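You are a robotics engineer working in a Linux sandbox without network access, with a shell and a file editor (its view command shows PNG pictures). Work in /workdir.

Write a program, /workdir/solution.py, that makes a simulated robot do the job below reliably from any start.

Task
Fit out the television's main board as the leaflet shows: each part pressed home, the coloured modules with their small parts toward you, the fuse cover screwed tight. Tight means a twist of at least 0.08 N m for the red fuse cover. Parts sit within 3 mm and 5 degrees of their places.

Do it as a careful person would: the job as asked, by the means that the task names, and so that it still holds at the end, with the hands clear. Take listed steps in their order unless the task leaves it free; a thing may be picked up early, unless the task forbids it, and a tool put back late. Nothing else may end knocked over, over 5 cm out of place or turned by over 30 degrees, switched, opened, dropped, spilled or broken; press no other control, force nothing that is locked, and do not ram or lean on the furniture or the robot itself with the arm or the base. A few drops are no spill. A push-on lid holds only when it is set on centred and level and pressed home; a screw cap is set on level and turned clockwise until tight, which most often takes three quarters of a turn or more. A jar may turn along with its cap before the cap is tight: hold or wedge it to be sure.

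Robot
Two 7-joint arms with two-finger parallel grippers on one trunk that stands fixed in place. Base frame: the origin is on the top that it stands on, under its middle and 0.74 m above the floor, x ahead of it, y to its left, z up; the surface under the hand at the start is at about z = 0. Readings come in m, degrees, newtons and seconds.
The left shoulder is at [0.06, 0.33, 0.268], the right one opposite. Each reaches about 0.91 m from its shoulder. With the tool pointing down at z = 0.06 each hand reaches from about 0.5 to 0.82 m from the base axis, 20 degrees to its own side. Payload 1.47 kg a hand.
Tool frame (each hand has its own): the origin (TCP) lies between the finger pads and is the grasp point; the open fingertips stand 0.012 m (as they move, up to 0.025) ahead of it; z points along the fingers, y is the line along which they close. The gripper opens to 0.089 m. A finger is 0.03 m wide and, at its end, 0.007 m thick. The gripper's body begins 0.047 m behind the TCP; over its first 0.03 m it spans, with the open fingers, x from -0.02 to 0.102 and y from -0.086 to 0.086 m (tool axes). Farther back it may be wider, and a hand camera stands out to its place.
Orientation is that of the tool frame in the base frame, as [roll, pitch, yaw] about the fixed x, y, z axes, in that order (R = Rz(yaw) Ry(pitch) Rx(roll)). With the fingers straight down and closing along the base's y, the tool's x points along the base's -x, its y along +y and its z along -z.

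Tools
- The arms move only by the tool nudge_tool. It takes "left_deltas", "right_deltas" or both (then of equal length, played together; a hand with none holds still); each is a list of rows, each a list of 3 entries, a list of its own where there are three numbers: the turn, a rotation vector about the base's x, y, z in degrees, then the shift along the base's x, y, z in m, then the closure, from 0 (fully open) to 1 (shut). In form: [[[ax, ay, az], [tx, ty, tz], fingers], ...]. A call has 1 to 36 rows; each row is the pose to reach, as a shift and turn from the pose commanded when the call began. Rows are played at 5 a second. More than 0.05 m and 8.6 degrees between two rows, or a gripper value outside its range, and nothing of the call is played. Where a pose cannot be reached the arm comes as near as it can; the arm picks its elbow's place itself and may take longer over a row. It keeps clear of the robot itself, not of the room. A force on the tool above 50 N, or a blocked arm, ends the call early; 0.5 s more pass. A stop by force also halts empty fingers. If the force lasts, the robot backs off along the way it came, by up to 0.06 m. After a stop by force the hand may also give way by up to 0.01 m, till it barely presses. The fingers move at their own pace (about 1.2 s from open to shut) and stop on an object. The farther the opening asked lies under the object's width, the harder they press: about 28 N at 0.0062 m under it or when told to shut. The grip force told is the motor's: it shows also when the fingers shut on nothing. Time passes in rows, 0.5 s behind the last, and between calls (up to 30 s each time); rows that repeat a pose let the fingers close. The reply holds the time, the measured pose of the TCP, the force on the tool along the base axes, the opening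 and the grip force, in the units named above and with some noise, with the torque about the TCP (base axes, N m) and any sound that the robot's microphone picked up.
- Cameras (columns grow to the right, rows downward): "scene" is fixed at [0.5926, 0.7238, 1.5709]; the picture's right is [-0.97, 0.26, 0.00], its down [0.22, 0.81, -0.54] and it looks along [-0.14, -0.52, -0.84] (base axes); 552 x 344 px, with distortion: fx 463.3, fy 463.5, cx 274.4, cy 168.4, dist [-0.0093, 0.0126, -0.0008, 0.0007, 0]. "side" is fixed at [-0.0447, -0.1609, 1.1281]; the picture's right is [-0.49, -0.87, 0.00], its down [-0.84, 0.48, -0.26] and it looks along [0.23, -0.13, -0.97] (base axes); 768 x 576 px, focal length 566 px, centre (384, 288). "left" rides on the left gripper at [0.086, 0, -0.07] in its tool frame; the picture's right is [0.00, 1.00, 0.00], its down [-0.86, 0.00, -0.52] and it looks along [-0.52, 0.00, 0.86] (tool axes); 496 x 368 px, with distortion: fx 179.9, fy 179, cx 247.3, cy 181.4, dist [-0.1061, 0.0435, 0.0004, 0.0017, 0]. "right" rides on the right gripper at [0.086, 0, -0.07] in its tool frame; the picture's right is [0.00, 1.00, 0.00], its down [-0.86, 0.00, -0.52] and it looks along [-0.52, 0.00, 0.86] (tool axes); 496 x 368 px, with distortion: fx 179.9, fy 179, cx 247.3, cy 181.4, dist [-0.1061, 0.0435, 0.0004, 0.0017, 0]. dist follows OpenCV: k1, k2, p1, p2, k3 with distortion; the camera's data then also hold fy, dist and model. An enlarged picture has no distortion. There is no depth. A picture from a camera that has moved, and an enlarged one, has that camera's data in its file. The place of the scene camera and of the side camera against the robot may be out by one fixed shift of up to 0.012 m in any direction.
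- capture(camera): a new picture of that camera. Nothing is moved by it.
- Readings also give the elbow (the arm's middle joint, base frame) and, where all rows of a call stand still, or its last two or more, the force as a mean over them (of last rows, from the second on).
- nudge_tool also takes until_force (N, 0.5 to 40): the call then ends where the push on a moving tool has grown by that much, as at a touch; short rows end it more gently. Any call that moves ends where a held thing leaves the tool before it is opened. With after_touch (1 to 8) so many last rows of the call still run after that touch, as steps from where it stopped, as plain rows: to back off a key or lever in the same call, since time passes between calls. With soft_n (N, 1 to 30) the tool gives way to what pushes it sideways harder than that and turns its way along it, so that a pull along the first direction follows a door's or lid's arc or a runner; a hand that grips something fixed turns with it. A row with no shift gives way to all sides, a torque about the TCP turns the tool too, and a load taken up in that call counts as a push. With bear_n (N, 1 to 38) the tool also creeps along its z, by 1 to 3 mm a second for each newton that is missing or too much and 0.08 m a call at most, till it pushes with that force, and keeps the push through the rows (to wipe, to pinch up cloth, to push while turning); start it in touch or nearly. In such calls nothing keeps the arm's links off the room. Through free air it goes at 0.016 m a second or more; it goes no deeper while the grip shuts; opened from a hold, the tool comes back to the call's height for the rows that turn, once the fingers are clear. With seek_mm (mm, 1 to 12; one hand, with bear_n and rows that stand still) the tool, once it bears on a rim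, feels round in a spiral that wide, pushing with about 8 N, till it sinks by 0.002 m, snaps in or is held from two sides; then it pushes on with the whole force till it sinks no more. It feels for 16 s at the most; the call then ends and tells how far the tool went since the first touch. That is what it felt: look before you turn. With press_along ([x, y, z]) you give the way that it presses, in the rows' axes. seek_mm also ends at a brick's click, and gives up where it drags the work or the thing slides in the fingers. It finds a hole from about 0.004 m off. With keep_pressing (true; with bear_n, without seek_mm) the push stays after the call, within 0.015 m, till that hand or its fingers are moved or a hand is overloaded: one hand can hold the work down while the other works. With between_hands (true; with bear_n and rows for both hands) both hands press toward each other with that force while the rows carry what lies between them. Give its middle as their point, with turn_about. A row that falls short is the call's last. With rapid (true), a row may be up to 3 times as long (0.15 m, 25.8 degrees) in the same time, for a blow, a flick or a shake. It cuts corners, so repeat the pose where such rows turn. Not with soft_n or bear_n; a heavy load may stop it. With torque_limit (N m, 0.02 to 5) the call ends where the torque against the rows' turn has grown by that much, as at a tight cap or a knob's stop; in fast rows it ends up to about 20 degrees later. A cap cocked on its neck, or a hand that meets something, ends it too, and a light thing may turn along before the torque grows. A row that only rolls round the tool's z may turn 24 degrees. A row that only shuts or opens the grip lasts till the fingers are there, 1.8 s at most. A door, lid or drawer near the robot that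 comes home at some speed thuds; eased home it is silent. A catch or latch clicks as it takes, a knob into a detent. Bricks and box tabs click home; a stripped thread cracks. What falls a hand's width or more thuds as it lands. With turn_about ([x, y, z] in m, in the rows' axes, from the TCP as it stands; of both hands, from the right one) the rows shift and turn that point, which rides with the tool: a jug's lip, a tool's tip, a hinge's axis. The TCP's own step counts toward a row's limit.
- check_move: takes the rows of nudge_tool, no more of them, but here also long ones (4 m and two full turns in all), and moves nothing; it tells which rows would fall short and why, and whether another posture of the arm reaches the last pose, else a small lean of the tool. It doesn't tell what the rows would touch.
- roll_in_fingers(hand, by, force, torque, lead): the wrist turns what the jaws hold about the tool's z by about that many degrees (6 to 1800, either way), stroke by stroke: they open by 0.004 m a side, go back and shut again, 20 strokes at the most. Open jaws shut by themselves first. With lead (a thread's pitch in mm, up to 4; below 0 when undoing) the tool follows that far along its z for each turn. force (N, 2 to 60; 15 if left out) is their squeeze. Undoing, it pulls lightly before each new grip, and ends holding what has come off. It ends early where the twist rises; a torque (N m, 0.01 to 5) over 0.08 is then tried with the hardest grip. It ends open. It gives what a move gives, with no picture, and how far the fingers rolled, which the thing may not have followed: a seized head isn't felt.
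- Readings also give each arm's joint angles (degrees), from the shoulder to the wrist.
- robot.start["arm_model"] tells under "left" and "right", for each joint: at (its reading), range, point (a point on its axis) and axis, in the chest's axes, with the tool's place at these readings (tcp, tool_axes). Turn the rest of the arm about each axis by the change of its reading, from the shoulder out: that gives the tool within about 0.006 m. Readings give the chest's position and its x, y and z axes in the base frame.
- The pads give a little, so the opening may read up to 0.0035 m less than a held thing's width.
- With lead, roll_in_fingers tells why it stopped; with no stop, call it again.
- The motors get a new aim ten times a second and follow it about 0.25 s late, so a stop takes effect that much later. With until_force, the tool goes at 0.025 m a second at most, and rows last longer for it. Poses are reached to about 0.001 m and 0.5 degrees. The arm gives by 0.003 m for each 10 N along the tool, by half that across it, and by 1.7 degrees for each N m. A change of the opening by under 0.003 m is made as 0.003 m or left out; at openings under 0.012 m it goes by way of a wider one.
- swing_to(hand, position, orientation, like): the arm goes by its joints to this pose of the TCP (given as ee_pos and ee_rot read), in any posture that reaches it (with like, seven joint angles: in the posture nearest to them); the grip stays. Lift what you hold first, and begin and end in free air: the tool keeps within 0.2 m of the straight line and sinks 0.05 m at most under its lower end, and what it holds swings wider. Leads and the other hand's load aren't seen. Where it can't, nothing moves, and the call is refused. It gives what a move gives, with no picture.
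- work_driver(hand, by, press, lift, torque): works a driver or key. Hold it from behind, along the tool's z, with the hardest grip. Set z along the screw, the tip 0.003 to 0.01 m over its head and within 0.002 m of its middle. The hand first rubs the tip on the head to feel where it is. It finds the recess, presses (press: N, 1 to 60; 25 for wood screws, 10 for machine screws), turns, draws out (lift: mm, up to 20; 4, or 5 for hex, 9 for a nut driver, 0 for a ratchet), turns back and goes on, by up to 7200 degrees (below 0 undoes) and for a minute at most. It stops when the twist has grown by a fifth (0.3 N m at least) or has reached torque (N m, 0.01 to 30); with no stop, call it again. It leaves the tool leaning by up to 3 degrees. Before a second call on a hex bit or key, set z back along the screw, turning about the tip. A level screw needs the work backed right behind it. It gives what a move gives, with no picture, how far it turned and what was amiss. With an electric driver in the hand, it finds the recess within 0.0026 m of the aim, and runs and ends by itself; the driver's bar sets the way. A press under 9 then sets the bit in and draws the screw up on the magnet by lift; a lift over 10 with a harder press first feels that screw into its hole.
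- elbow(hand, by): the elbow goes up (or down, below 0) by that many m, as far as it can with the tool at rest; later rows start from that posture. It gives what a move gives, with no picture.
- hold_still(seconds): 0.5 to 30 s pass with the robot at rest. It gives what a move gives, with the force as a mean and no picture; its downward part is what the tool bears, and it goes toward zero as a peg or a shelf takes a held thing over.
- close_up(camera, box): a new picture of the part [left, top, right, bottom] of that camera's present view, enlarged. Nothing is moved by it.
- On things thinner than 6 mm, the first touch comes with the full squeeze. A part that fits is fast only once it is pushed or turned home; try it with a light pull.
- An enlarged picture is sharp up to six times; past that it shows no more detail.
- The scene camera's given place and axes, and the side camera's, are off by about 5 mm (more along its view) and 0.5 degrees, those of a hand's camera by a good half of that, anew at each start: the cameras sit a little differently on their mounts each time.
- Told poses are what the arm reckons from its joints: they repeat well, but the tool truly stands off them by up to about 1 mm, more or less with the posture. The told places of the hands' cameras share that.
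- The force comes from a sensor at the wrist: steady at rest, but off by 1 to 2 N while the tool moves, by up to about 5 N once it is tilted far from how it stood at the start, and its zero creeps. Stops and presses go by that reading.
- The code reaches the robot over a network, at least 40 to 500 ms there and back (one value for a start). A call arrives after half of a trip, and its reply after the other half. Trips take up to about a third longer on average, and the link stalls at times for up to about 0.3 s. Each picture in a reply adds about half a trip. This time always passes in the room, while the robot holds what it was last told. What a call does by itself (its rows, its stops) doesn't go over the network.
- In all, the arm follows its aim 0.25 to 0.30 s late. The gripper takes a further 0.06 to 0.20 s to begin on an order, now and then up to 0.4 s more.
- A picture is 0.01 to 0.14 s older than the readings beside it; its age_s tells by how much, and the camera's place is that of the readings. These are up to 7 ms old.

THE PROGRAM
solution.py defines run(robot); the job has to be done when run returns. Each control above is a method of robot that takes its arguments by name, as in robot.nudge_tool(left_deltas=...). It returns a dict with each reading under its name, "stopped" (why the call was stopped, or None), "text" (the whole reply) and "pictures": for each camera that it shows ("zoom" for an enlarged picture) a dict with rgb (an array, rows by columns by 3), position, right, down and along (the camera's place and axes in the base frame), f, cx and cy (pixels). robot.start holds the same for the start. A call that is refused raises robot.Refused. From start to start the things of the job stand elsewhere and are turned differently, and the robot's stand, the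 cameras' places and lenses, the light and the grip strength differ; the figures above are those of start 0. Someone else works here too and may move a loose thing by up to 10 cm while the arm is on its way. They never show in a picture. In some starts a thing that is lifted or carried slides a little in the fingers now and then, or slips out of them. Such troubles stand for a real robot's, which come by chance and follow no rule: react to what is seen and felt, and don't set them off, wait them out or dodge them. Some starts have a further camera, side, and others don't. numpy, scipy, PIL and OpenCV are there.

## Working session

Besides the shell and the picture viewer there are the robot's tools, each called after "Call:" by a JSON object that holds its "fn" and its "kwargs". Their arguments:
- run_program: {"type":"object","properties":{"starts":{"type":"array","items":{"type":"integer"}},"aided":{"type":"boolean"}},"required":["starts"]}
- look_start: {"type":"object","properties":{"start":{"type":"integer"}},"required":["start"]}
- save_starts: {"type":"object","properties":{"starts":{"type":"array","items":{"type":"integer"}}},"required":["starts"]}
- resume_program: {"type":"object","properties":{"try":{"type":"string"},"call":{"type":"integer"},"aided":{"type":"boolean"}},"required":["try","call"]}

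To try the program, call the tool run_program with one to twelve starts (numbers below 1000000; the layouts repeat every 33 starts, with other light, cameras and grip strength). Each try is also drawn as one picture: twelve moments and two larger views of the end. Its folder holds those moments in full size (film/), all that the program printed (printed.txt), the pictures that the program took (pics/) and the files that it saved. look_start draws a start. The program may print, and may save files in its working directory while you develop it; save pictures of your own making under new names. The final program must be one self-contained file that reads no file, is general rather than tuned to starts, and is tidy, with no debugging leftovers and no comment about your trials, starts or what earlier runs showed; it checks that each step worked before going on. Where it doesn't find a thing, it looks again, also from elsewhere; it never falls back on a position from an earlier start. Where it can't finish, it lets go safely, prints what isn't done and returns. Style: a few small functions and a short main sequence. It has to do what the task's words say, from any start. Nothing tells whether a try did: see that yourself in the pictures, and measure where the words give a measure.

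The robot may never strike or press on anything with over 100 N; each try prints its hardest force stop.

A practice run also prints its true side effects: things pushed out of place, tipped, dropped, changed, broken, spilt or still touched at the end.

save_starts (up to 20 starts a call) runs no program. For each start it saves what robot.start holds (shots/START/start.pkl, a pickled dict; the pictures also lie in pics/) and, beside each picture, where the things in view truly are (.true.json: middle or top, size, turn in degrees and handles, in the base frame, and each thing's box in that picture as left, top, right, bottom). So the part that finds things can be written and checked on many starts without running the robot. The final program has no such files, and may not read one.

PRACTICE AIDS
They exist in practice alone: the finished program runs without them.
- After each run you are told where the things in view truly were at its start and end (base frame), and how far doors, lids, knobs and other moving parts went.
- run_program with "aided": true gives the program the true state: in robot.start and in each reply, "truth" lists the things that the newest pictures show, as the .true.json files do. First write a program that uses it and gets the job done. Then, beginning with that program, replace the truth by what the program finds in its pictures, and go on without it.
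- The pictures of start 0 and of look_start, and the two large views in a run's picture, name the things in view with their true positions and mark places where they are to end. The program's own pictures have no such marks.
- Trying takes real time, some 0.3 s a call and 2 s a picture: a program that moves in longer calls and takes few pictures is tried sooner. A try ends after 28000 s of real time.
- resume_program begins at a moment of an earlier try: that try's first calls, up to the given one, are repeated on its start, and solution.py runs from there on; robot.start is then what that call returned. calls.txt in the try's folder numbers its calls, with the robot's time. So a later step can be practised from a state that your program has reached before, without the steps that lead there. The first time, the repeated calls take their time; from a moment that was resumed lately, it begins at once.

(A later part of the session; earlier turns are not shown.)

```bash
cd /workdir && wc -l src/* && cat dev/build.py dev/hooks.py dev/keep.py && ls dev runs | head -150
```

```text
   14 src/00_head.py
  161 src/10_geometry.py
  118 src/15_models.py
   20 src/16_palette.py
  121 src/20_arm.py
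  127 src/25_clearance.py
  177 src/30_vision.py
  185 src/35_search.py
  118 src/40_motion.py
  130 src/50_cell.py
  139 src/55_survey.py
  208 src/60_plan.py
  101 src/70_handle.py
  134 src/75_fasten.py
   88 src/80_job.py
   13 src/90_main.py
 1854 total
import sys,glob
files=sorted(glob.glob('/workdir/src/[0-9]*.py'))+sys.argv[1:]
open('/workdir/solution.py','w').write('\n\n'.join(open(f).read().rstrip()+'\n' for f in files))
# dev only: logging and recording
import sys,time,os,pickle,traceback,functools,re
np.set_printoptions(precision=1,suppress=True,linewidth=220)
REPLAY=globals().get('REPLAY')
LOG=open('log.txt' if not REPLAY else '/tmp/replay.log','w'); NOW=[0,0]; TRUTH={}; TRACE=[]
START=int(os.getcwd().split('start')[-1]) if not REPLAY else REPLAY-132000
def P(*a): print('%4d %5.0f'%tuple(NOW),*a,file=LOG,flush=True)
def S6(A,B,axes=np.eye(3)): s=step_between(A,B); return np.r_[s[:3]@axes*1e3,np.degrees(s[3:]@axes)]
def PS(T,k): return '%s z%s y%s'%(apply(T,k.middle)*1e3,(T[:3,2]*100).round().astype(int),(T[:3,1]*100).round().astype(int))
class Recorder:
    def __init__(s,robot):
        s.r=robot; s.Refused=robot.Refused; s.start=robot.start; s.f=open('rec.pkl','wb') if not REPLAY else None; s.dump(('start',{},s.slim(robot.start,True)))
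    def slim(s,r,all=False):
        r=dict(r); r['pictures']={k:{**p,'rgb':cv2.imencode('.png',p['rgb'])[1]} for k,p in r.get('pictures',{}).items() if all or k=='zoom'} if s.f else {}
        return r
    def dump(s,x):
        if s.f: pickle.dump(x,s.f); s.f.flush()
    def __getattr__(s,name):
        def f(**kw):
            try: r=getattr(s.r,name)(**kw)
            except s.Refused as e:
                NOW[0]+=1; s.dump((name,kw,str(e))); P('   REFUSED',name,str(e)[:150]); raise
            NOW[0]+=1; NOW[1]=r.get('t',NOW[1]); s.dump((name,kw,s.slim(r)))
            TRUTH['last']=r.get('truth',[])
            h=[l for l in r.get('text','').split('\n') if l.startswith('heard') and l!='heard: snap']
            if h or (r.get('stopped') and 'as much as was asked' not in r['stopped']): P('   .',name,str(r.get('stopped'))[:75],h)
            if name=='roll_in_fingers' or 'seek_mm' in kw: P('   text',re.sub(r'\n(left|right|chest|t:)[^\n]*','','\n'+r['text']).replace('\n',' | ')[:300])
            return r
        return f
def near_truth(part):
    ts=[t for t in TRUTH.get('last',[]) if np.linalg.norm(np.array(t['centre'])-part.middle)<.02]
    return ' '.join('T[%s %s %s %s %s]'%(t['name'][:6],(part.middle-t['centre'])*1e3,t['yaw'],t['tilt'],t['foot_top_z']) for t in ts)
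def wrap(name,after=None,before=None,owner=None):
    f=getattr(owner,name) if owner else globals()[name]
    def g(*a,**k):
        pre=before(*a,**k) if before else None; t=time.process_time()
        r=f(*a,**k)
        if after:
            m=after(r,pre,*a,**k)
            if m is not None: P(name+('(%.0fs)'%(time.process_time()-t))*(time.process_time()-t>1.5),m)
        return r
    setattr(owner,name,g) if owner else globals().__setitem__(name,g)
ALIGNS=[]
wrap('align',lambda r,p,*a,**k:ALIGNS.append(r))
wrap('locate_bench',lambda r,p,c:'%s leaflet %s'%(c.board[:3,3]*1e3,(inverse(c.board)@c.leaflet)[:3,3]*1e3))
wrap('calibrate',lambda r,p,c,a:'%s mount %s board %s'%(a.side,S6(np.eye(4),a.mount),S6(np.eye(4),c.board)))
wrap('survey',lambda r,p,c,*a:'missing %s '%[k.name for k in missing(c)]+'; '.join('%s %s'%(q.kind.name[:6],(q.middle*1e3).round().astype(int)) for q in c.parts if not q.home))
PINS=[]
wrap('pinpoint',lambda r,p,k,g,s,tumbled=False:PINS.append('%s%s:%.2f'%(k.name[:3],'*'*tumbled,r[1])))
wrap('inspect',lambda r,p,c,q,ks:'%s %s -> %s (%s)'%(q.kind.name[:9],(q.middle*1e3).round().astype(int),'NOTHING '+near_truth(q) if not r else '%s %s %s'%('' if r.kind is q.kind else 'IS '+r.kind.name,PS(r.pose,r.kind),near_truth(r)),' '.join(PINS)),lambda *a:PINS.clear())
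wrap('forget',None,lambda c,q:q in c.parts and sys._getframe(2).f_code.co_name!='inspect' and P('FORGET',q.kind.name,(q.middle*1e3).round(),sys._getframe(2).f_code.co_name),owner=Cell)
def _mv(m,p,s,*a,**k): return 'NONE' if not m else '%s stopovers %d cost %.1f lean %.0f/%.0f w %.1f open %.0f/%.0f tool %s to %s'%(m.arm.side,m.stopovers,m.put.cost+(m.take.cost if m.take else 0),lean_of(s.start@m.grasp.tool),lean_of(m.put.pose@m.grasp.tool),m.grasp.width*1e3,m.take.opening*1e3 if m.take else 0,m.put.opening*1e3,m.grasp.tool[:3,3]*1e3,m.put.pose[:3,3]*1e3)
wrap('first_move',_mv,owner=Planner); wrap('move_on',_mv,owner=Planner)
wrap('take',lambda r,p,c,q,m:'  sup %.2f refined %s opening %.1f'%(ALIGNS[-1][1],S6(p,q.pose),m.arm.opening*1e3),lambda c,q,m:q.pose)
wrap('check_hold',lambda r,p,c,a:'  sup %s change %s z%s %s'%(' '.join('%.2f'%f[1] for f in ALIGNS[-4:]),S6(inverse(p),inverse(a.grasp.tool)),(a.part.pose[:3,2]*100).round().astype(int),near_truth(a.part)),lambda c,a:a.grasp.tool)
wrap('line_up',lambda r,p,c,a,seat,s:(TRACE.__setitem__(slice(None),[r]),'  sup %.2f socket %s'%(ALIGNS[-1][1],(apply(ALIGNS[-1][0]@inverse(c.board),seat[:3,3])-seat[:3,3])*1e3))[1])
wrap('touch_down',lambda r,p,a,fl,*x:'  by %s force %s over floor %.1f'%(S6(p,a.tcp)[:3],a.force-r,(a.tcp[2,3]-fl)*1e3),lambda a,*x:a.tcp)
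STEPLOG=[]
wrap('shift',lambda r,p,a,by:STEPLOG.append((a.tcp[:3,3],a.force)),owner=Arm)
wrap('press',lambda r,p,a,rest,fl,*x:'  %s %s xy %s left %s'%('SNAP' if a.snapped else 'nosnap',' '.join('%.1f:%.0f'%((x[2]-fl)*1e3-3,F[2]-rest[2]) for x,F in STEPLOG),(a.tcp[:2,3]-p[:2,3])*1e3,a.force-rest),lambda a,*x:(STEPLOG.clear(),a.tcp)[1])
wrap('tighten',lambda r,p,*a:'RESULT fuse cover %s'%r)
wrap('looks_seated',lambda r,p,c,a,q:'  %s sup %.2f misfit %s %s'%(r,ALIGNS[-1][1],misfit(q.kind,ALIGNS[-1][0],q.pose)*[1e3,1e3,1],near_truth(q)))
wrap('press_with_fingertips',lambda r,p,*a:str(r))
wrap('insert',lambda r,p,c,a,put:(p.kind.snaps and looks_seated(c,a,p),'RESULT %s %s'%(p.kind.name,p.home))[1],lambda c,a,put:a.part)
wrap('fit',None,lambda c,k,s:P('==== STEP',sum(q.home for q in c.parts),k.name))
_init=Setback.__init__
def _sb(s,m): _init(s,m); P('SETBACK',m)
Setback.__init__=_sb
_run=run
def run(robot):
    t0=time.time()
    try: _run(Recorder(robot))
    except Exception: P(traceback.format_exc())
    finally: P('END wall %.0f cpu %.0f'%(time.time()-t0,time.process_time()))
# dev only: keeps the close sights in sights.pkl
def keep_sights(G,path):
    out=open(path,'wb'); last=[]
    def png(a): return cv2.imencode('.png',a)[1]
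    def pack(s):
        v=s.view
        if not hasattr(s,'packed'): s.packed=dict(rgb=png(v.rgb.astype(np.uint8)),pose=v.pose,f=v.f,centre=v.centre,wood=v.wood,depth=png((np.minimum(s.depth,6)*1e4).astype(np.uint16).reshape(v.rows,-1)),colour=png(s.colour.astype(np.uint8).reshape(v.rows,-1)))
        return s.packed
    def add(what,kind,T,sights,**k): pickle.dump(dict(what=what,kind=kind.name,pose=T,sights=[pack(s) for s in sights],call=G['NOW'][0],truth=G['TRUTH'].get('last'),**k),out); out.flush()
    f=G['sight_of']
    def g(*a,**k): last[:]=last[-1:]+[f(*a,**k)]; return last[-1]
    G['sight_of']=g
    p=G['recognise']
    def q(kinds,guess,feet,sights):
        r=p(kinds,guess,feet,sights)
        add('free',(r or guess).kind,(r or guess).pose,sights,found=bool(r),guess=guess.pose,guess_kind=guess.kind.name,kinds=[k.name for k in kinds],feet=feet)
        return r
    G['recognise']=q
    c=G['check_hold']
    def h(cell,arm,*a,**k):
        exp=arm.tcp@G['inverse'](arm.grasp.tool); r=c(cell,arm,*a,**k); add('held',arm.part.kind,arm.part.pose,last[-1:],guess=exp,tcp=arm.tcp); return r
    G['check_hold']=h
    l=G['looks_seated']
    def m(cell,arm,part):
        r=l(cell,arm,part); add('seat',part.kind,part.pose,last[-1:],ok=r); return r
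    G['looks_seated']=m
if 'REPLAY' in globals() and not REPLAY: keep_sights(globals(),'sights.pkl')
dev:
ba.py
ba2.py
boardviews.pkl
bound.pkl
bound2.pkl
build.py
cal13.pkl
cal13.py
caps.py
carve.pkl
carve.py
core.py
cover.log
cover.py
edit.py
em.py
fit_board.py
fit_board2.py
fit_leaf.py
fit_left.py
fit_palette.py
fit_parts.py
found13.pkl
harvest.py
hooks.py
keep.py
label0.py
label1.py
label2.py
layouts.png
layouts.py
lib0.py
looks.py
m.png
m2.png
mont.py
old
ortho.py
plot_layouts.py
poses13.pkl
rec.py
room.py
s1.py
s10.py
s11.py
s12.py
s13.py
s2.py
s3.py
s4.py
s5.py
s6.py
s7.py
s8.py
s9.py
t1.py
t10.py
t11.py
t12.py
t13.py
t14.py
t15.py
t16.py
t17.py
t18.py
t19.py
t2.py
t20.py
t21.py
t22.py
t23.py
t24.py
t25.py
t26.py
t27.py
t28.py
t29.py
t3.py
t30.py
t31.py
t32.py
t33.py
t34.py
t35.py
t36.py
t37.py
t38.py
t39.py
t4.py
t40.py
t41.py
t42.py
t43.py
t44.py
t5.py
t6.py
t7.py
t8.py
t9.py
tones.pkl
ways.py

runs:
002_start1
004_start0
005_start0
006_start0
007_start0
008_start0
009_start0
010_start0
011_start0
011_start12
013_start0
013_start15
013_start18
013_start2
013_start21
013_start24
013_start25
013_start27
013_start3
013_start6
013_start8
013_start9
014_start0
014_start1
014_start2
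014_start3
015_start10
015_start11
015_start6
015_start7
015_start8
015_start9
016_start12
016_start13
016_start14
016_start15
016_start16
016_start17
017_start0
017_start1
017_start2
017_start3
017_start4
017_start5
018_start0
019_start0
```

```bash
cd /workdir && cat src/00_head* src/10_geometry* src/15_models* src/16_palette* src/20_arm*
```

```text
"""Fit out the television's main board in the leaflet's order."""
import itertools
import math
from collections import Counter
from contextlib import suppress
from dataclasses import dataclass
from functools import cache, cached_property

import cv2
import numpy as np
from scipy.optimize import least_squares
from scipy.sparse.csgraph import dijkstra
from scipy.spatial.distance import cdist
from scipy.spatial.transform import Rotation
# ---------------------------------------------------------------- poses and solids

MM = 0.001
X, Y, Z = np.eye(3)


def unit(v):
    return v / np.maximum(np.linalg.norm(v, axis=-1, keepdims=True), 1e-12)


def pose(at=(0, 0, 0), axes=np.eye(3)):
    out = np.eye(4)
    out[:3, :3], out[:3, 3] = axes, at
    return out


def turn(axis, degrees):
    return pose(axes=Rotation.from_rotvec(np.radians(degrees) * np.asarray(axis)).as_matrix())


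def inverse(T):
    return pose(-T[:3, :3].T @ T[:3, 3], T[:3, :3].T)


def apply(T, points):
    return np.asarray(points) @ T[:3, :3].T + T[:3, 3]


def displaced(T, step):
    """T shifted by step[:3] and turned about its own origin by the rotation vector step[3:], in outer axes."""
    return pose(T[:3, 3] + step[:3], Rotation.from_rotvec(step[3:]).as_matrix() @ T[:3, :3])


def step_between(A, B):
    return np.r_[B[:3, 3] - A[:3, 3], Rotation.from_matrix(B[:3, :3] @ A[:3, :3].T).as_rotvec()]


def spread(shift_mm, degrees, axes=np.eye(3), pivot=np.zeros(3)):
    """How far a pose may be out: a column for each of three shifts along the axes and three turns about them."""
    ways = np.block([[axes, np.cross(pivot, axes.T).T], [0 * axes, axes]])
    return ways * (np.r_[np.ones(3) * shift_mm * MM, np.radians(np.ones(3) * degrees)] + 1e-6)


def angle(a, b):
    """Degrees between unit vectors."""
    return np.degrees(np.arccos(np.clip((a * b).sum(-1), -1, 1)))


def lattice(xs, ys, zs=(0.0,)):
    return np.array(list(itertools.product(xs, ys, zs)))


def around(centre, radius):
    """Points all round the centre."""
    return centre + radius * unit(lattice(*[(-1, 0, 1)] * 3))


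class Solid:
    """A convex body between two polygons (mm), with its faces for ray casting and its edges for matching."""

    def __init__(self, colour, low, high, bevel=0.0, smooth=False):
        self.colour, self.bevel, self.smooth = colour, bevel * MM, smooth
        low, high = np.array(low, float) * MM, np.array(high, float) * MM
        self.corners = np.vstack([low, high])
        self.middle = (self.corners.min(0) + self.corners.max(0)) / 2
        self.half = np.ptp(self.corners, axis=0) / 2
        n = len(low)
        sides = unit(np.cross(np.roll(low, -1, 0) - low, high - low))
        lid = unit(np.cross(low[1] - low[0], low[2] - low[1]))
        self.normals = np.vstack([sides, -lid, lid])
        self.offsets = (self.normals * np.vstack([low, low[0], high[0]])).sum(1)
        rows = []
        for i in range(n):
            j = (i + 1) % n
            for a, b, face, soft in ((low[i], low[j], -lid, 0), (high[i], high[j], lid, 0),
                                     (low[i], high[i], sides[i - 1], smooth)):
                count = int(np.clip(np.round(np.linalg.norm(b - a) / (2 * MM)), smooth, 30))
                rows += [np.r_[a + (b - a) * (k + 0.5) / count, unit(b - a), sides[i], face, soft]
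                         for k in range(count)]
        self.edges = np.reshape(rows, (-1, 13))

    def shifted(self, by):
        return Solid(self.colour, *np.split(self.corners / MM + by, 2), self.bevel / MM, self.smooth)

    def depth(self, eye, rays):
        """Where each ray enters, in units of its length; inf for a miss."""
        slope = rays @ self.normals.T
        reach = (self.offsets - self.normals @ eye) / np.where(np.abs(slope) < 1e-12, 1e-12, slope)
        enter = np.where(slope <= -1e-12, reach, -np.inf).max(1)
        leave = np.where(slope > -1e-12, reach, np.inf).min(1)
        return np.where((enter <= leave) & (enter > 0), enter, np.inf)

    def outline(self, eye):
        """Points and directions of the edges that face the eye, and which of them are contours."""
        point, along, one, other, soft = np.split(self.edges, [3, 6, 9, 12], axis=1)
        faces = [((eye - point) * normal).sum(1) > 0 for normal in (one, other)]
        contour = faces[0] != faces[1]
        keep = contour | (faces[0] & (soft[:, 0] == 0))
        outward = unit(np.cross(along, eye - point))
        outward *= np.sign((outward * (one + other)).sum(1, keepdims=True))
        outward = np.where(contour[:, None], outward, unit(one + other))
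        core = (one + other) / (1 + (one * other).sum(1, keepdims=True))
        return point[keep], (self.bevel * (outward - core))[keep], along[keep], contour[keep]


def span(extent):
    return (-extent / 2, extent / 2) if np.isscalar(extent) else extent


def block(colour, x, y, z, at=(0, 0), bevel=0.0):
    """A box; each extent is a range, or a size about the middle."""
    (x0, x1), (y0, y1) = np.add(span(x), at[0]), np.add(span(y), at[1])
    low, high = ([(x0, y0, h), (x1, y0, h), (x1, y1, h), (x0, y1, h)] for h in span(z))
    return Solid(colour, low, high, bevel)


def drum(colour, diameter, z, at=(0, 0), bevel=0.0, top=None):
    """An upright cylinder, or a cone that narrows to the diameter top."""
    angles = np.arange(24) * np.pi / 12
    circle = np.c_[np.cos(angles), np.sin(angles)] * 1.004 / 2
    low, high = (np.c_[circle * d + at, np.full(24, h)] for d, h in zip((diameter, top or diameter), z))
    return Solid(colour, low, high, bevel, smooth=True)


def paint(solid):
    """A patch of colour that has no edges to match."""
    solid.edges = np.empty((0, 13))
    return solid


def cast(bodies, eye, rays):
    """Depth and colour of the first solid on each ray; bodies are (solids, pose) pairs."""
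    depth, colour = np.full(len(rays), np.inf), np.full(len(rays), -1)
    lengths = np.linalg.norm(rays, axis=1)
    for solids, T in bodies:
        start, ways = apply(inverse(T), eye), rays @ T[:3, :3]
        for solid in solids:
            to = solid.middle - start
            near = np.flatnonzero(to @ to - (ways @ to / lengths) ** 2 <= solid.half @ solid.half)
            found = solid.depth(start, ways[near])
            first = found < depth[near]
            depth[near[first]], colour[near[first]] = found[first], solid.colour
    return depth, colour


class Skin:
    """Points spread evenly over what shows of some solids from six sides; each stands for the same area."""

    def __init__(self, solids, count=400):
        corners = np.vstack([solid.corners for solid in solids])
        low, size = corners.min(0), np.ptp(corners, axis=0)
        self.area, rows = 2 * size @ np.roll(size, 1) / count, []
        for normal in (X, Y, Z, -X, -Y, -Z):
            counts = np.where(normal, 1, np.ceil(size / np.sqrt(self.area))).astype(int)
            eye = low + size / 2 + 50 * normal
            rays = low + size * (np.array(list(np.ndindex(*counts))) + 0.5) / counts - eye
            depth, colour = cast([(solids, np.eye(4))], eye, rays)
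            hit = np.isfinite(depth)
            rows.append(np.c_[eye + rays[hit] * depth[hit, None], np.tile(normal, (hit.sum(), 1)), colour[hit]])
        self.points, self.normals, colours = np.split(np.vstack(rows), [3, 6], axis=1)
        self.colours = colours[:, 0].astype(int)
# ---------------------------------------------------------------- the parts and the bench, in mm
# A part's frame lies in the middle of its foot: x across its thickness, y along its width, z up.

WOOD, SLATE, CIRCUIT, PAPER, BLACK, METAL, WHITE, RED, ORANGE, COPPER, YELLOW, GREEN, BLUE, UNKNOWN = range(14)


@dataclass(eq=False)
class Kind:
    name: str
    solids: list
    socket: list
    marks: tuple = ()           # details that tell its ends apart
    seat: float = 29.0          # height of its foot once home
    mouth: float = 37.0         # height of its foot where it first meets the board's fittings
    entry: float = 7.0          # how near it is to its seat once it is surely inside its socket
    lean: float = 16.0          # degrees that the tool may lean as it puts the part in
    ways: int = 2               # how many ways round it may go in
    push: float = 38.0          # newtons that it is pressed with at most
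    snaps: bool = True          # whether it is heard to go home

    def __post_init__(self):
        corners = np.vstack([solid.corners for solid in self.solids])
        self.middle = Z * corners[:, 2].max() / 2
        self.half = np.abs(corners - self.middle).max(0)
        self.corners, self.radius = corners, np.linalg.norm(corners - self.middle, axis=1).max()
        self.hull = block(UNKNOWN, *(2 * self.half[:2] / MM + 2), (0, 2 * self.half[2] / MM + 1))
        self.skin = Skin(self.solids)
        self.round, self.thin = self.ways > 2, self.half[0] < 7 * MM
        self.bulk = np.prod(2 * self.half / MM) ** (2 / 3)      # about the area of one side, in square mm
        self.spins = np.array([turn(Z, 360 * way / self.ways) for way in range(self.ways)])


@dataclass(eq=False)
class Part:
    kind: Kind
    pose: np.ndarray
    home: bool = False

    @property
    def middle(self):
        return apply(self.pose, self.kind.middle)

    def overlaps(self, other):
        return (np.abs(apply(inverse(other.pose), self.middle) - other.kind.middle) < other.kind.half + 2 * MM).all()


def collar(colour, x, y, wall=2.4, top=37):
    """A socket's frame; the hollow is drawn as a thin lid."""
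    return [block(colour, x, y, (29, top)), block(UNKNOWN, x - 2 * wall, y - 2 * wall, (top, top + 0.02))]


def ring(colour, outer, inner, top):
    return [drum(colour, outer, (29, top)), drum(UNKNOWN, inner, (top, top + 0.02))]


def module(name, colour):
    small_parts = paint(block(UNKNOWN, (-0.9, -0.8), 42, (9, 37)))
    return Kind(f"{name} module", [block(colour, 12, 46, (38, 49), bevel=1.2), block(colour, 1.6, 44, (8, 38)),
                                   block(colour, 5, 38, (0, 8), bevel=0.8), small_parts],
                collar(colour, 11.6, 44, wall=2.7), ways=1)


MODULES = {name: module(name, colour) for name, colour in
           dict(blue=BLUE, yellow=YELLOW, red=RED, white=WHITE, green=GREEN).items()}
FLYBACK = Kind("flyback transformer",
               [drum(BLACK, 32, (7, 47.8)), drum(BLACK, 32, (47.8, 51), top=26), drum(RED, 12, (51, 58)),
                drum(RED, 12, (58, 60), top=8), block(YELLOW, 17, 23, (0, 7), bevel=0.8),
                *(block(BLACK, 10.5, 10, (10, 45.7), at=(0, y), bevel=1.2) for y in (-18, 18))],
               collar(BLACK, 23.6, 29.6))
SINK = Kind("heat sink", [block(METAL, 9, 18, (0, 34)), paint(block(METAL, 3, 31, (0, 34))),
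                          *(block(METAL, 18, 1.2, (0, 34), at=(0, y)) for y in (-15.4, -12.2, -9, 9, 12.2, 15.4))],
            [block(METAL, 4.3, 10.2, (29, 48.8))], marks=(block(UNKNOWN, 6.4, 12.4, (-0.05, 0)),), mouth=49)
CAN = Kind("shield can", [block(COPPER, 25.4, 55.4, (0, 55), bevel=0.3)], collar(METAL, 30.4, 60.6, wall=1.9, top=34.2),
           marks=tuple(drum(BLACK, 3.6, (55, 55.05), at=(0, y)) for y in (-13.8, 0, 13.8)),
           mouth=79, entry=2.5, push=20, snaps=False)
CAPACITOR = Kind("capacitor", [drum(BLUE, 24.5, (0, 41.8), bevel=1), drum(METAL, 19, (41.8, 42))],
                 ring(METAL, 32, 25.8, 39), mouth=39, ways=12)
TUNER = Kind("tuner", [block(METAL, 18, 54, (6.5, 46.6), bevel=0.5), block(YELLOW, 7.3, 44.5, (0, 6.5), bevel=0.8)],
             collar(BLACK, 13.6, 51.7))
RELAY = Kind("relay", [block(ORANGE, 17.6, 21.6, (11.5, 35), bevel=1.2), block(BLACK, 18, 22, (7, 11.5), bevel=0.5),
                       block(YELLOW, 11.5, 14.5, (0, 7), bevel=0.8)], collar(BLACK, 17.7, 21.4))
FUSE = Kind("fuse", [drum(WHITE, 6, (6, 26)), *(drum(METAL, 6.3, z, bevel=0.5) for z in ((0, 6), (26, 32)))],
            ring(BLACK, 13.9, 6.7, 48), seat=30, mouth=48, entry=2.5, lean=61, ways=12, push=12, snaps=False)
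COVER = Kind("fuse cover", [drum(RED, 23.2, (0, 27.5))], [], marks=(drum(UNKNOWN, 15, (-0.05, 0)),),
             seat=41.5, mouth=62, entry=10, lean=1, ways=12, push=3, snaps=False)
POWER = Kind("power transformer",
             [block(BLACK, 16.3, 44, (7, 45)), block(YELLOW, 35.5, 28.8, (14.4, 37.3), bevel=3),
              block(YELLOW, 20.5, 26.5, (0, 7), bevel=0.8),
              *(block(BLACK, 35.6, 31.5, z) for z in ((7, 8.6), (12.7, 14.4), (37.3, 39.1)))], collar(BLACK, 27.7, 33.7))

# The leaflet's steps, with each socket's place from the middle of the board.
STEPS = [(MODULES["blue"], (72.6, -8.9)), (MODULES["yellow"], (72.6, 58.3)), (MODULES["red"], (72.6, 125.4)),
         (FLYBACK, (72.6, -128.1)), (SINK, (72.6, -70.0)), (SINK, (5.5, -22.0)),
         (MODULES["white"], (5.5, 45.2)), (MODULES["green"], (5.5, 122.2)), (CAN, (5.5, 45.2)), (CAN, (5.5, 122.2)),
         (CAPACITOR, (5.5, -78.1)), (CAPACITOR, (5.5, -130.2)), (TUNER, (-65.6, 120.1)),
         (RELAY, (-65.6, 54.9)), (RELAY, (-65.6, 7.9)), (FUSE, (-65.6, -45.2)), (COVER, (-65.6, -45.2)),
         (POWER, (-65.6, -118.3))]
KINDS = Counter(kind for kind, _ in STEPS)

FRAME = [block(CIRCUIT, 211, 331, (27, 29)),
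         *(block(BLUE, 221, 16.5, (0, 32), at=(0, y), bevel=0.8) for y in (-173.7, 173.7)),
         *(block(BLUE, 221, 16, (0, 27), at=(0, y)) for y in (-158, 158)),
         *(drum(METAL, 16, (32, 36.5), at=(x, y), bevel=0.6) for x in (-98.3, 98.3) for y in (-169.3, 169.3))]
SOCKETS = [solid.shifted((*at, 0)) for kind, at in STEPS for solid in kind.socket]
BOARD = FRAME + SOCKETS
TRAYS = [block(SLATE, (-99.5, 75.3), (237, 418), (0, 6)), block(SLATE, (-99.5, 36), (-416, -238), (0, 6))]
NESTS = [*(block(SLATE, 13, 47, (6, 13.5), at) for at in ((-13, 282), (47, 282), (-13, 368), (47, 368), (-73, 368))),
         *(block(SLATE, 22, 26, (6, 13.5), at=(-72.5, y)) for y in (-268, -325)),
         block(SLATE, 16, 55, (6, 13.5), at=(-73, 282)), block(SLATE, 28, 33, (6, 13.5), at=(-2, -277)),
         block(SLATE, 32, 37, (6, 13.5), at=(-2, -366.5)), drum(SLATE, 16, (6, 18.5), at=(-73, -385))]
RACKS = [(list(MODULES.values()), [(-13, 282, 7), (47, 282, 7), (-13, 368, 7), (47, 368, 7), (-73, 368, 7)]),
         ([FUSE], [(-73, -385, 6)])]
TABLE = [block(WOOD, (-415, 435), (-575, 1500), (-40, 0))]
SURROUNDS = [block(UNKNOWN, (430, 600), (-700, 1500), (0, 1500)), block(UNKNOWN, (-900, 600), (-700, -570), (0, 1500)),
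             block(UNKNOWN, (-130, 170), (505, 1200), (0, 25)), block(UNKNOWN, (140, 435), (650, 1300), (0, 300))]
# The leaflet on its stand, in a frame that leans back as it does.
LEAFLET = [Solid(PAPER, *([(0, y, 0), (168, y, 91), (0, y, 302)] for y in (210, -210)))]
LEAFLET_LEAN = turn(Y, 28.5)
# How each colour looks beside the bench's wood: shades of a mean tone (see View.tones) and its three spreads.
PALETTE = {
    WOOD: [(-0.18, 0.02, 0.02, 0.21, 0.03, 0.03), (0.07, 0.00, 0.01, 0.18, 0.03, 0.03)],
    SLATE: [(-0.44, -0.15, -0.27, 0.23, 0.03, 0.03)],
    CIRCUIT: [(-0.18, 0.14, 0.23, 0.20, 0.03, 0.05), (-0.11, 0.09, 0.11, 0.22, 0.03, 0.05),
              (0.14, 0.02, -0.04, 0.19, 0.03, 0.05), (0.48, -0.08, -0.18, 0.20, 0.04, 0.04)],
    PAPER: [(-0.46, 0.10, 0.05, 0.21, 0.04, 0.06), (-0.03, -0.02, -0.06, 0.22, 0.03, 0.05),
            (0.33, -0.12, -0.20, 0.29, 0.03, 0.03)],
    BLACK: [(-1.17, 0.00, -0.08, 0.31, 0.06, 0.09), (-0.70, -0.12, -0.24, 0.34, 0.03, 0.04)],
    METAL: [(0.09, -0.12, -0.18, 0.23, 0.03, 0.04), (0.49, -0.15, -0.23, 0.24, 0.03, 0.04)],
    WHITE: [(-0.34, -0.11, -0.17, 0.31, 0.03, 0.04), (0.69, -0.15, -0.23, 0.15, 0.03, 0.03)],
    RED: [(-0.86, 0.78, -0.04, 0.25, 0.15, 0.08), (-0.20, 0.72, -0.19, 0.24, 0.15, 0.04)],
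    ORANGE: [(-0.33, 0.42, 0.48, 0.29, 0.03, 0.08), (-0.11, 0.33, 0.24, 0.27, 0.04, 0.08),
             (0.30, 0.08, -0.06, 0.20, 0.08, 0.10)],
    COPPER: [(-0.62, 0.27, 0.47, 0.16, 0.03, 0.08), (-0.04, 0.13, 0.24, 0.25, 0.04, 0.04),
             (0.56, -0.04, 0.09, 0.16, 0.07, 0.06)],
    YELLOW: [(-0.52, 0.10, 0.70, 0.25, 0.05, 0.27), (0.18, 0.02, 0.52, 0.20, 0.03, 0.12)],
    GREEN: [(-0.10, -0.64, 0.14, 0.34, 0.14, 0.09)],
    BLUE: [(-0.33, -0.36, -0.66, 0.23, 0.03, 0.03), (-0.14, -0.29, -0.58, 0.28, 0.03, 0.04)],
}
# ---------------------------------------------------------------- the arms' geometry
# Joint angles are in degrees and in the right arm's sense; lengths are those of an arm stretched upward.

SHOULDER = {"left": np.array([0.06, 0.33, 0.268]), "right": np.array([0.06, -0.33, 0.268])}
SENSE = {"left": np.array([-1, 1, -1, 1, -1, 1, -1]), "right": np.ones(7)}
ELBOW, WRIST = np.array([0.0525, 0, 0.293]), np.array([-0.025, 0, 0.6355])
TOOL = pose([-0.101, 0, 0.8824], np.diag([-1, -1, 1]))
PIVOTS = np.array([0 * Z, 0 * Z, 0 * Z, ELBOW, WRIST, WRIST, TOOL[:3, 3]])
LOWEST, HIGHEST = np.array([-175, -116, -175, -3, -175, -95, -175]), np.array([175, 118, 175, 181, 175, 178, 175])
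DOWN = pose(axes=np.diag([-1, 1, -1]))
CAMERA = pose([0.086, 0, -0.07], np.array([[0, 1, 0], [-0.8555, 0, -0.5178], [-0.5178, 0, 0.8555]]).T)
WIDEST = 88.9 * MM


def beads(a, b, radius):
    """Balls (centre and radius) that fill a capsule given in mm."""
    count = 1 + int(np.ceil(np.linalg.norm(np.subtract(b, a)) / (0.8 * radius)))
    return np.c_[np.linspace(a, b, count), np.full(count, radius)] * MM


LIMBS = [(0, beads((0, 0, -240), (0, 0, -110), 50)), (1, beads((0, 0, -70), (0, 0, 5), 52)),
         (2, beads((0, 65, 0), (0, 65, 110), 50)), (2, beads((0, 0, 130), (0, 0, 200), 48)),
         (3, beads((15, 0, 230), (52, 0, 293), 48)), (4, beads((52, -60, 293), (-25, -50, 390), 46)),
         (4, beads((-25, 0, 400), (-25, 0, 470), 43)), (5, beads((-25, -30, 500), (-25, -60, 530), 33)),
         (5, beads((-25, -68, 560), (-25, -85, 635), 35)), (6, beads((-25, -55, 635), (-25, 0, 635), 43)),
         (6, beads((-101, 0, 615), (-101, 0, 700), 42))]
LINK_BALLS = np.vstack([balls for _, balls in LIMBS])
LINK_OF = np.concatenate([[link] * len(balls) for link, balls in LIMBS])
BODY_BALLS = np.vstack([beads((0, -14, -105), (0, 14, -105), 38), beads((0, 0, -150), (0, 0, -130), 42),
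                        beads((0, -24, -67), (0, 24, -67), 20), beads((-43, 0, -92), (-43, 0, -106), 19),
                        beads((45, 0, -110), (75, 0, -95), 14), beads((89, -4, -74), (89, 4, -74), 22)])


def tip_ahead(opening):
    """How far the fingertips stand ahead of the TCP."""
    return np.sqrt(0.055 ** 2 - (opening / 2 - 0.009) ** 2) - 0.0299


@cache
def finger_balls(opening):
    """Points on both fingers and balls round their knuckles, in the tool frame."""
    inner, tip = opening / 2 / MM, tip_ahead(opening) / MM
    skin = [(x, y, tip - back, 0) for back in (0, 5, 10, 16, 23, 31, 40, 50) for x in (-15.5, -8, 0, 8, 15.5)
            for y in (inner, inner + 7 + 0.44 * back)]
    finger = np.vstack([np.array(skin) * MM, beads((0, inner + 22, tip - 64), (0, 42, -90), 20)])
    return np.vstack([finger, finger * [1, -1, 1, 1]])


def hand_balls(opening, load=np.empty((0, 3))):
    """The gripper and the points of what it holds, in the tool frame."""
    return np.vstack([BODY_BALLS, finger_balls(opening), np.c_[load, np.zeros(len(load))]])


def spin(axis, degrees):
    cross = np.cross(np.eye(3), axis)
    angle = np.radians(degrees)[..., None, None]
    return np.eye(3) + np.sin(angle) * cross + (1 - np.cos(angle)) * (cross @ cross)


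def links(side, joints):
    """How each link is displaced from the stretched arm, for rows of joint angles."""
    out = np.tile(pose(SHOULDER[side]), (len(joints), 8, 1, 1))
    for j, pivot in enumerate(PIVOTS):
        R, before = spin(Y if j % 2 else Z, joints[:, j]), out[:, j, :3, :3]
        out[:, j + 1, :3, :3] = before @ R
        out[:, j + 1, :3, 3] = out[:, j, :3, 3] + (before @ (pivot - R @ pivot)[..., None])[..., 0]
    return out


def tool_pose(side, joints):
    return links(side, joints[None])[0, 7] @ TOOL


def arm_balls(side, joints, hand):
    """Centres of the links' balls and then of the hand's (given in the tool frame), for rows of joint angles."""
    local = np.vstack([LINK_BALLS[:, :3] * [1, SENSE[side][0], 1], apply(TOOL, hand[:, :3])])
    frames = links(side, joints)[:, np.r_[LINK_OF, np.full(len(hand), 7)], :3]
    return np.einsum("nbij,bj->nbi", frames[..., :3], local) + frames[..., 3]


def postures(side, T):
    """Joint angles that reach the tool pose T: a row for each branch and angle of the last joint, NaN if none."""
    q7 = np.repeat(np.arange(-168.0, 169, 4), 2)
    R6 = T[:3, :3] @ TOOL[:3, :3].T @ spin(Z, -q7)
    seen = (SHOULDER[side] - T[:3, 3]) @ R6 - (WRIST - TOOL[:3, 3])
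    forearm = WRIST - ELBOW
    with np.errstate(invalid="ignore"):
        bend = np.arccos(((seen ** 2).sum(1) - ELBOW @ ELBOW - forearm @ forearm)
                         / (2 * np.linalg.norm(ELBOW) * np.linalg.norm(forearm)))
        q4 = np.degrees(bend + np.arctan2(*ELBOW[::2]) - np.arctan2(*forearm[::2]))
        wanted = -spin(Y, -q4) @ ELBOW - forearm
        q6 = np.degrees(np.resize([1, -1], len(q7)) * np.arccos(wanted[:, 2] / np.hypot(seen[:, 0], seen[:, 2]))
                        - np.arctan2(seen[:, 0], seen[:, 2]))
    tipped = (spin(Y, q6) @ seen[..., None])[..., 0]
    q5 = np.degrees(np.arctan2(0, wanted[:, 0]) - np.arctan2(tipped[:, 1], tipped[:, 0]))
    R3 = R6 @ (spin(Y, q4) @ spin(Z, q5) @ spin(Y, q6)).transpose(0, 2, 1)
    shoulder = np.degrees(np.c_[np.arctan2(R3[:, 1, 2], R3[:, 0, 2]), np.arccos(np.clip(R3[:, 2, 2], -1, 1)),
                                np.arctan2(R3[:, 2, 1], -R3[:, 2, 0])])
    rest = np.c_[q4, q5, q6, q7]
    joints = np.vstack([np.c_[shoulder, rest], np.c_[shoulder * [1, -1, 1] + [180, 0, 180], rest]])
    joints = (joints + 180) % 360 - 180
    joints[~((joints > LOWEST + 4) & (joints < HIGHEST - 4)).all(1)] = np.nan
    return joints


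def casing(balls):
    return block(UNKNOWN, *np.c_[(balls[:, :3] - balls[:, 3:]).min(0), (balls[:, :3] + balls[:, 3:]).max(0)] / MM)


LIMB_SOLIDS = {side: [casing(balls * [1, sense[0], 1, 1]) for _, balls in LIMBS] for side, sense in SENSE.items()}
PALM = block(UNKNOWN, 42, 172, (-160, -47))


def limbs(side, joints, tcp, opening):
    """The arm and its hand as bodies that may hide things."""
    inner, tip = opening / 2 / MM, tip_ahead(opening) / MM
    finger = Solid(UNKNOWN, *([(-16, inner, z), (16, inner, z), (16, inner + thick, z), (-16, inner + thick, z)]
                              for z, thick in ((tip - 75, 42), (tip + 1, 8))))
    frames = links(side, joints[None])[0]
    return [([finger, PALM], tcp), ([finger], tcp @ turn(Z, 180)),
            *(([solid], frames[link]) for solid, (link, _) in zip(LIMB_SOLIDS[side], LIMBS))]
```

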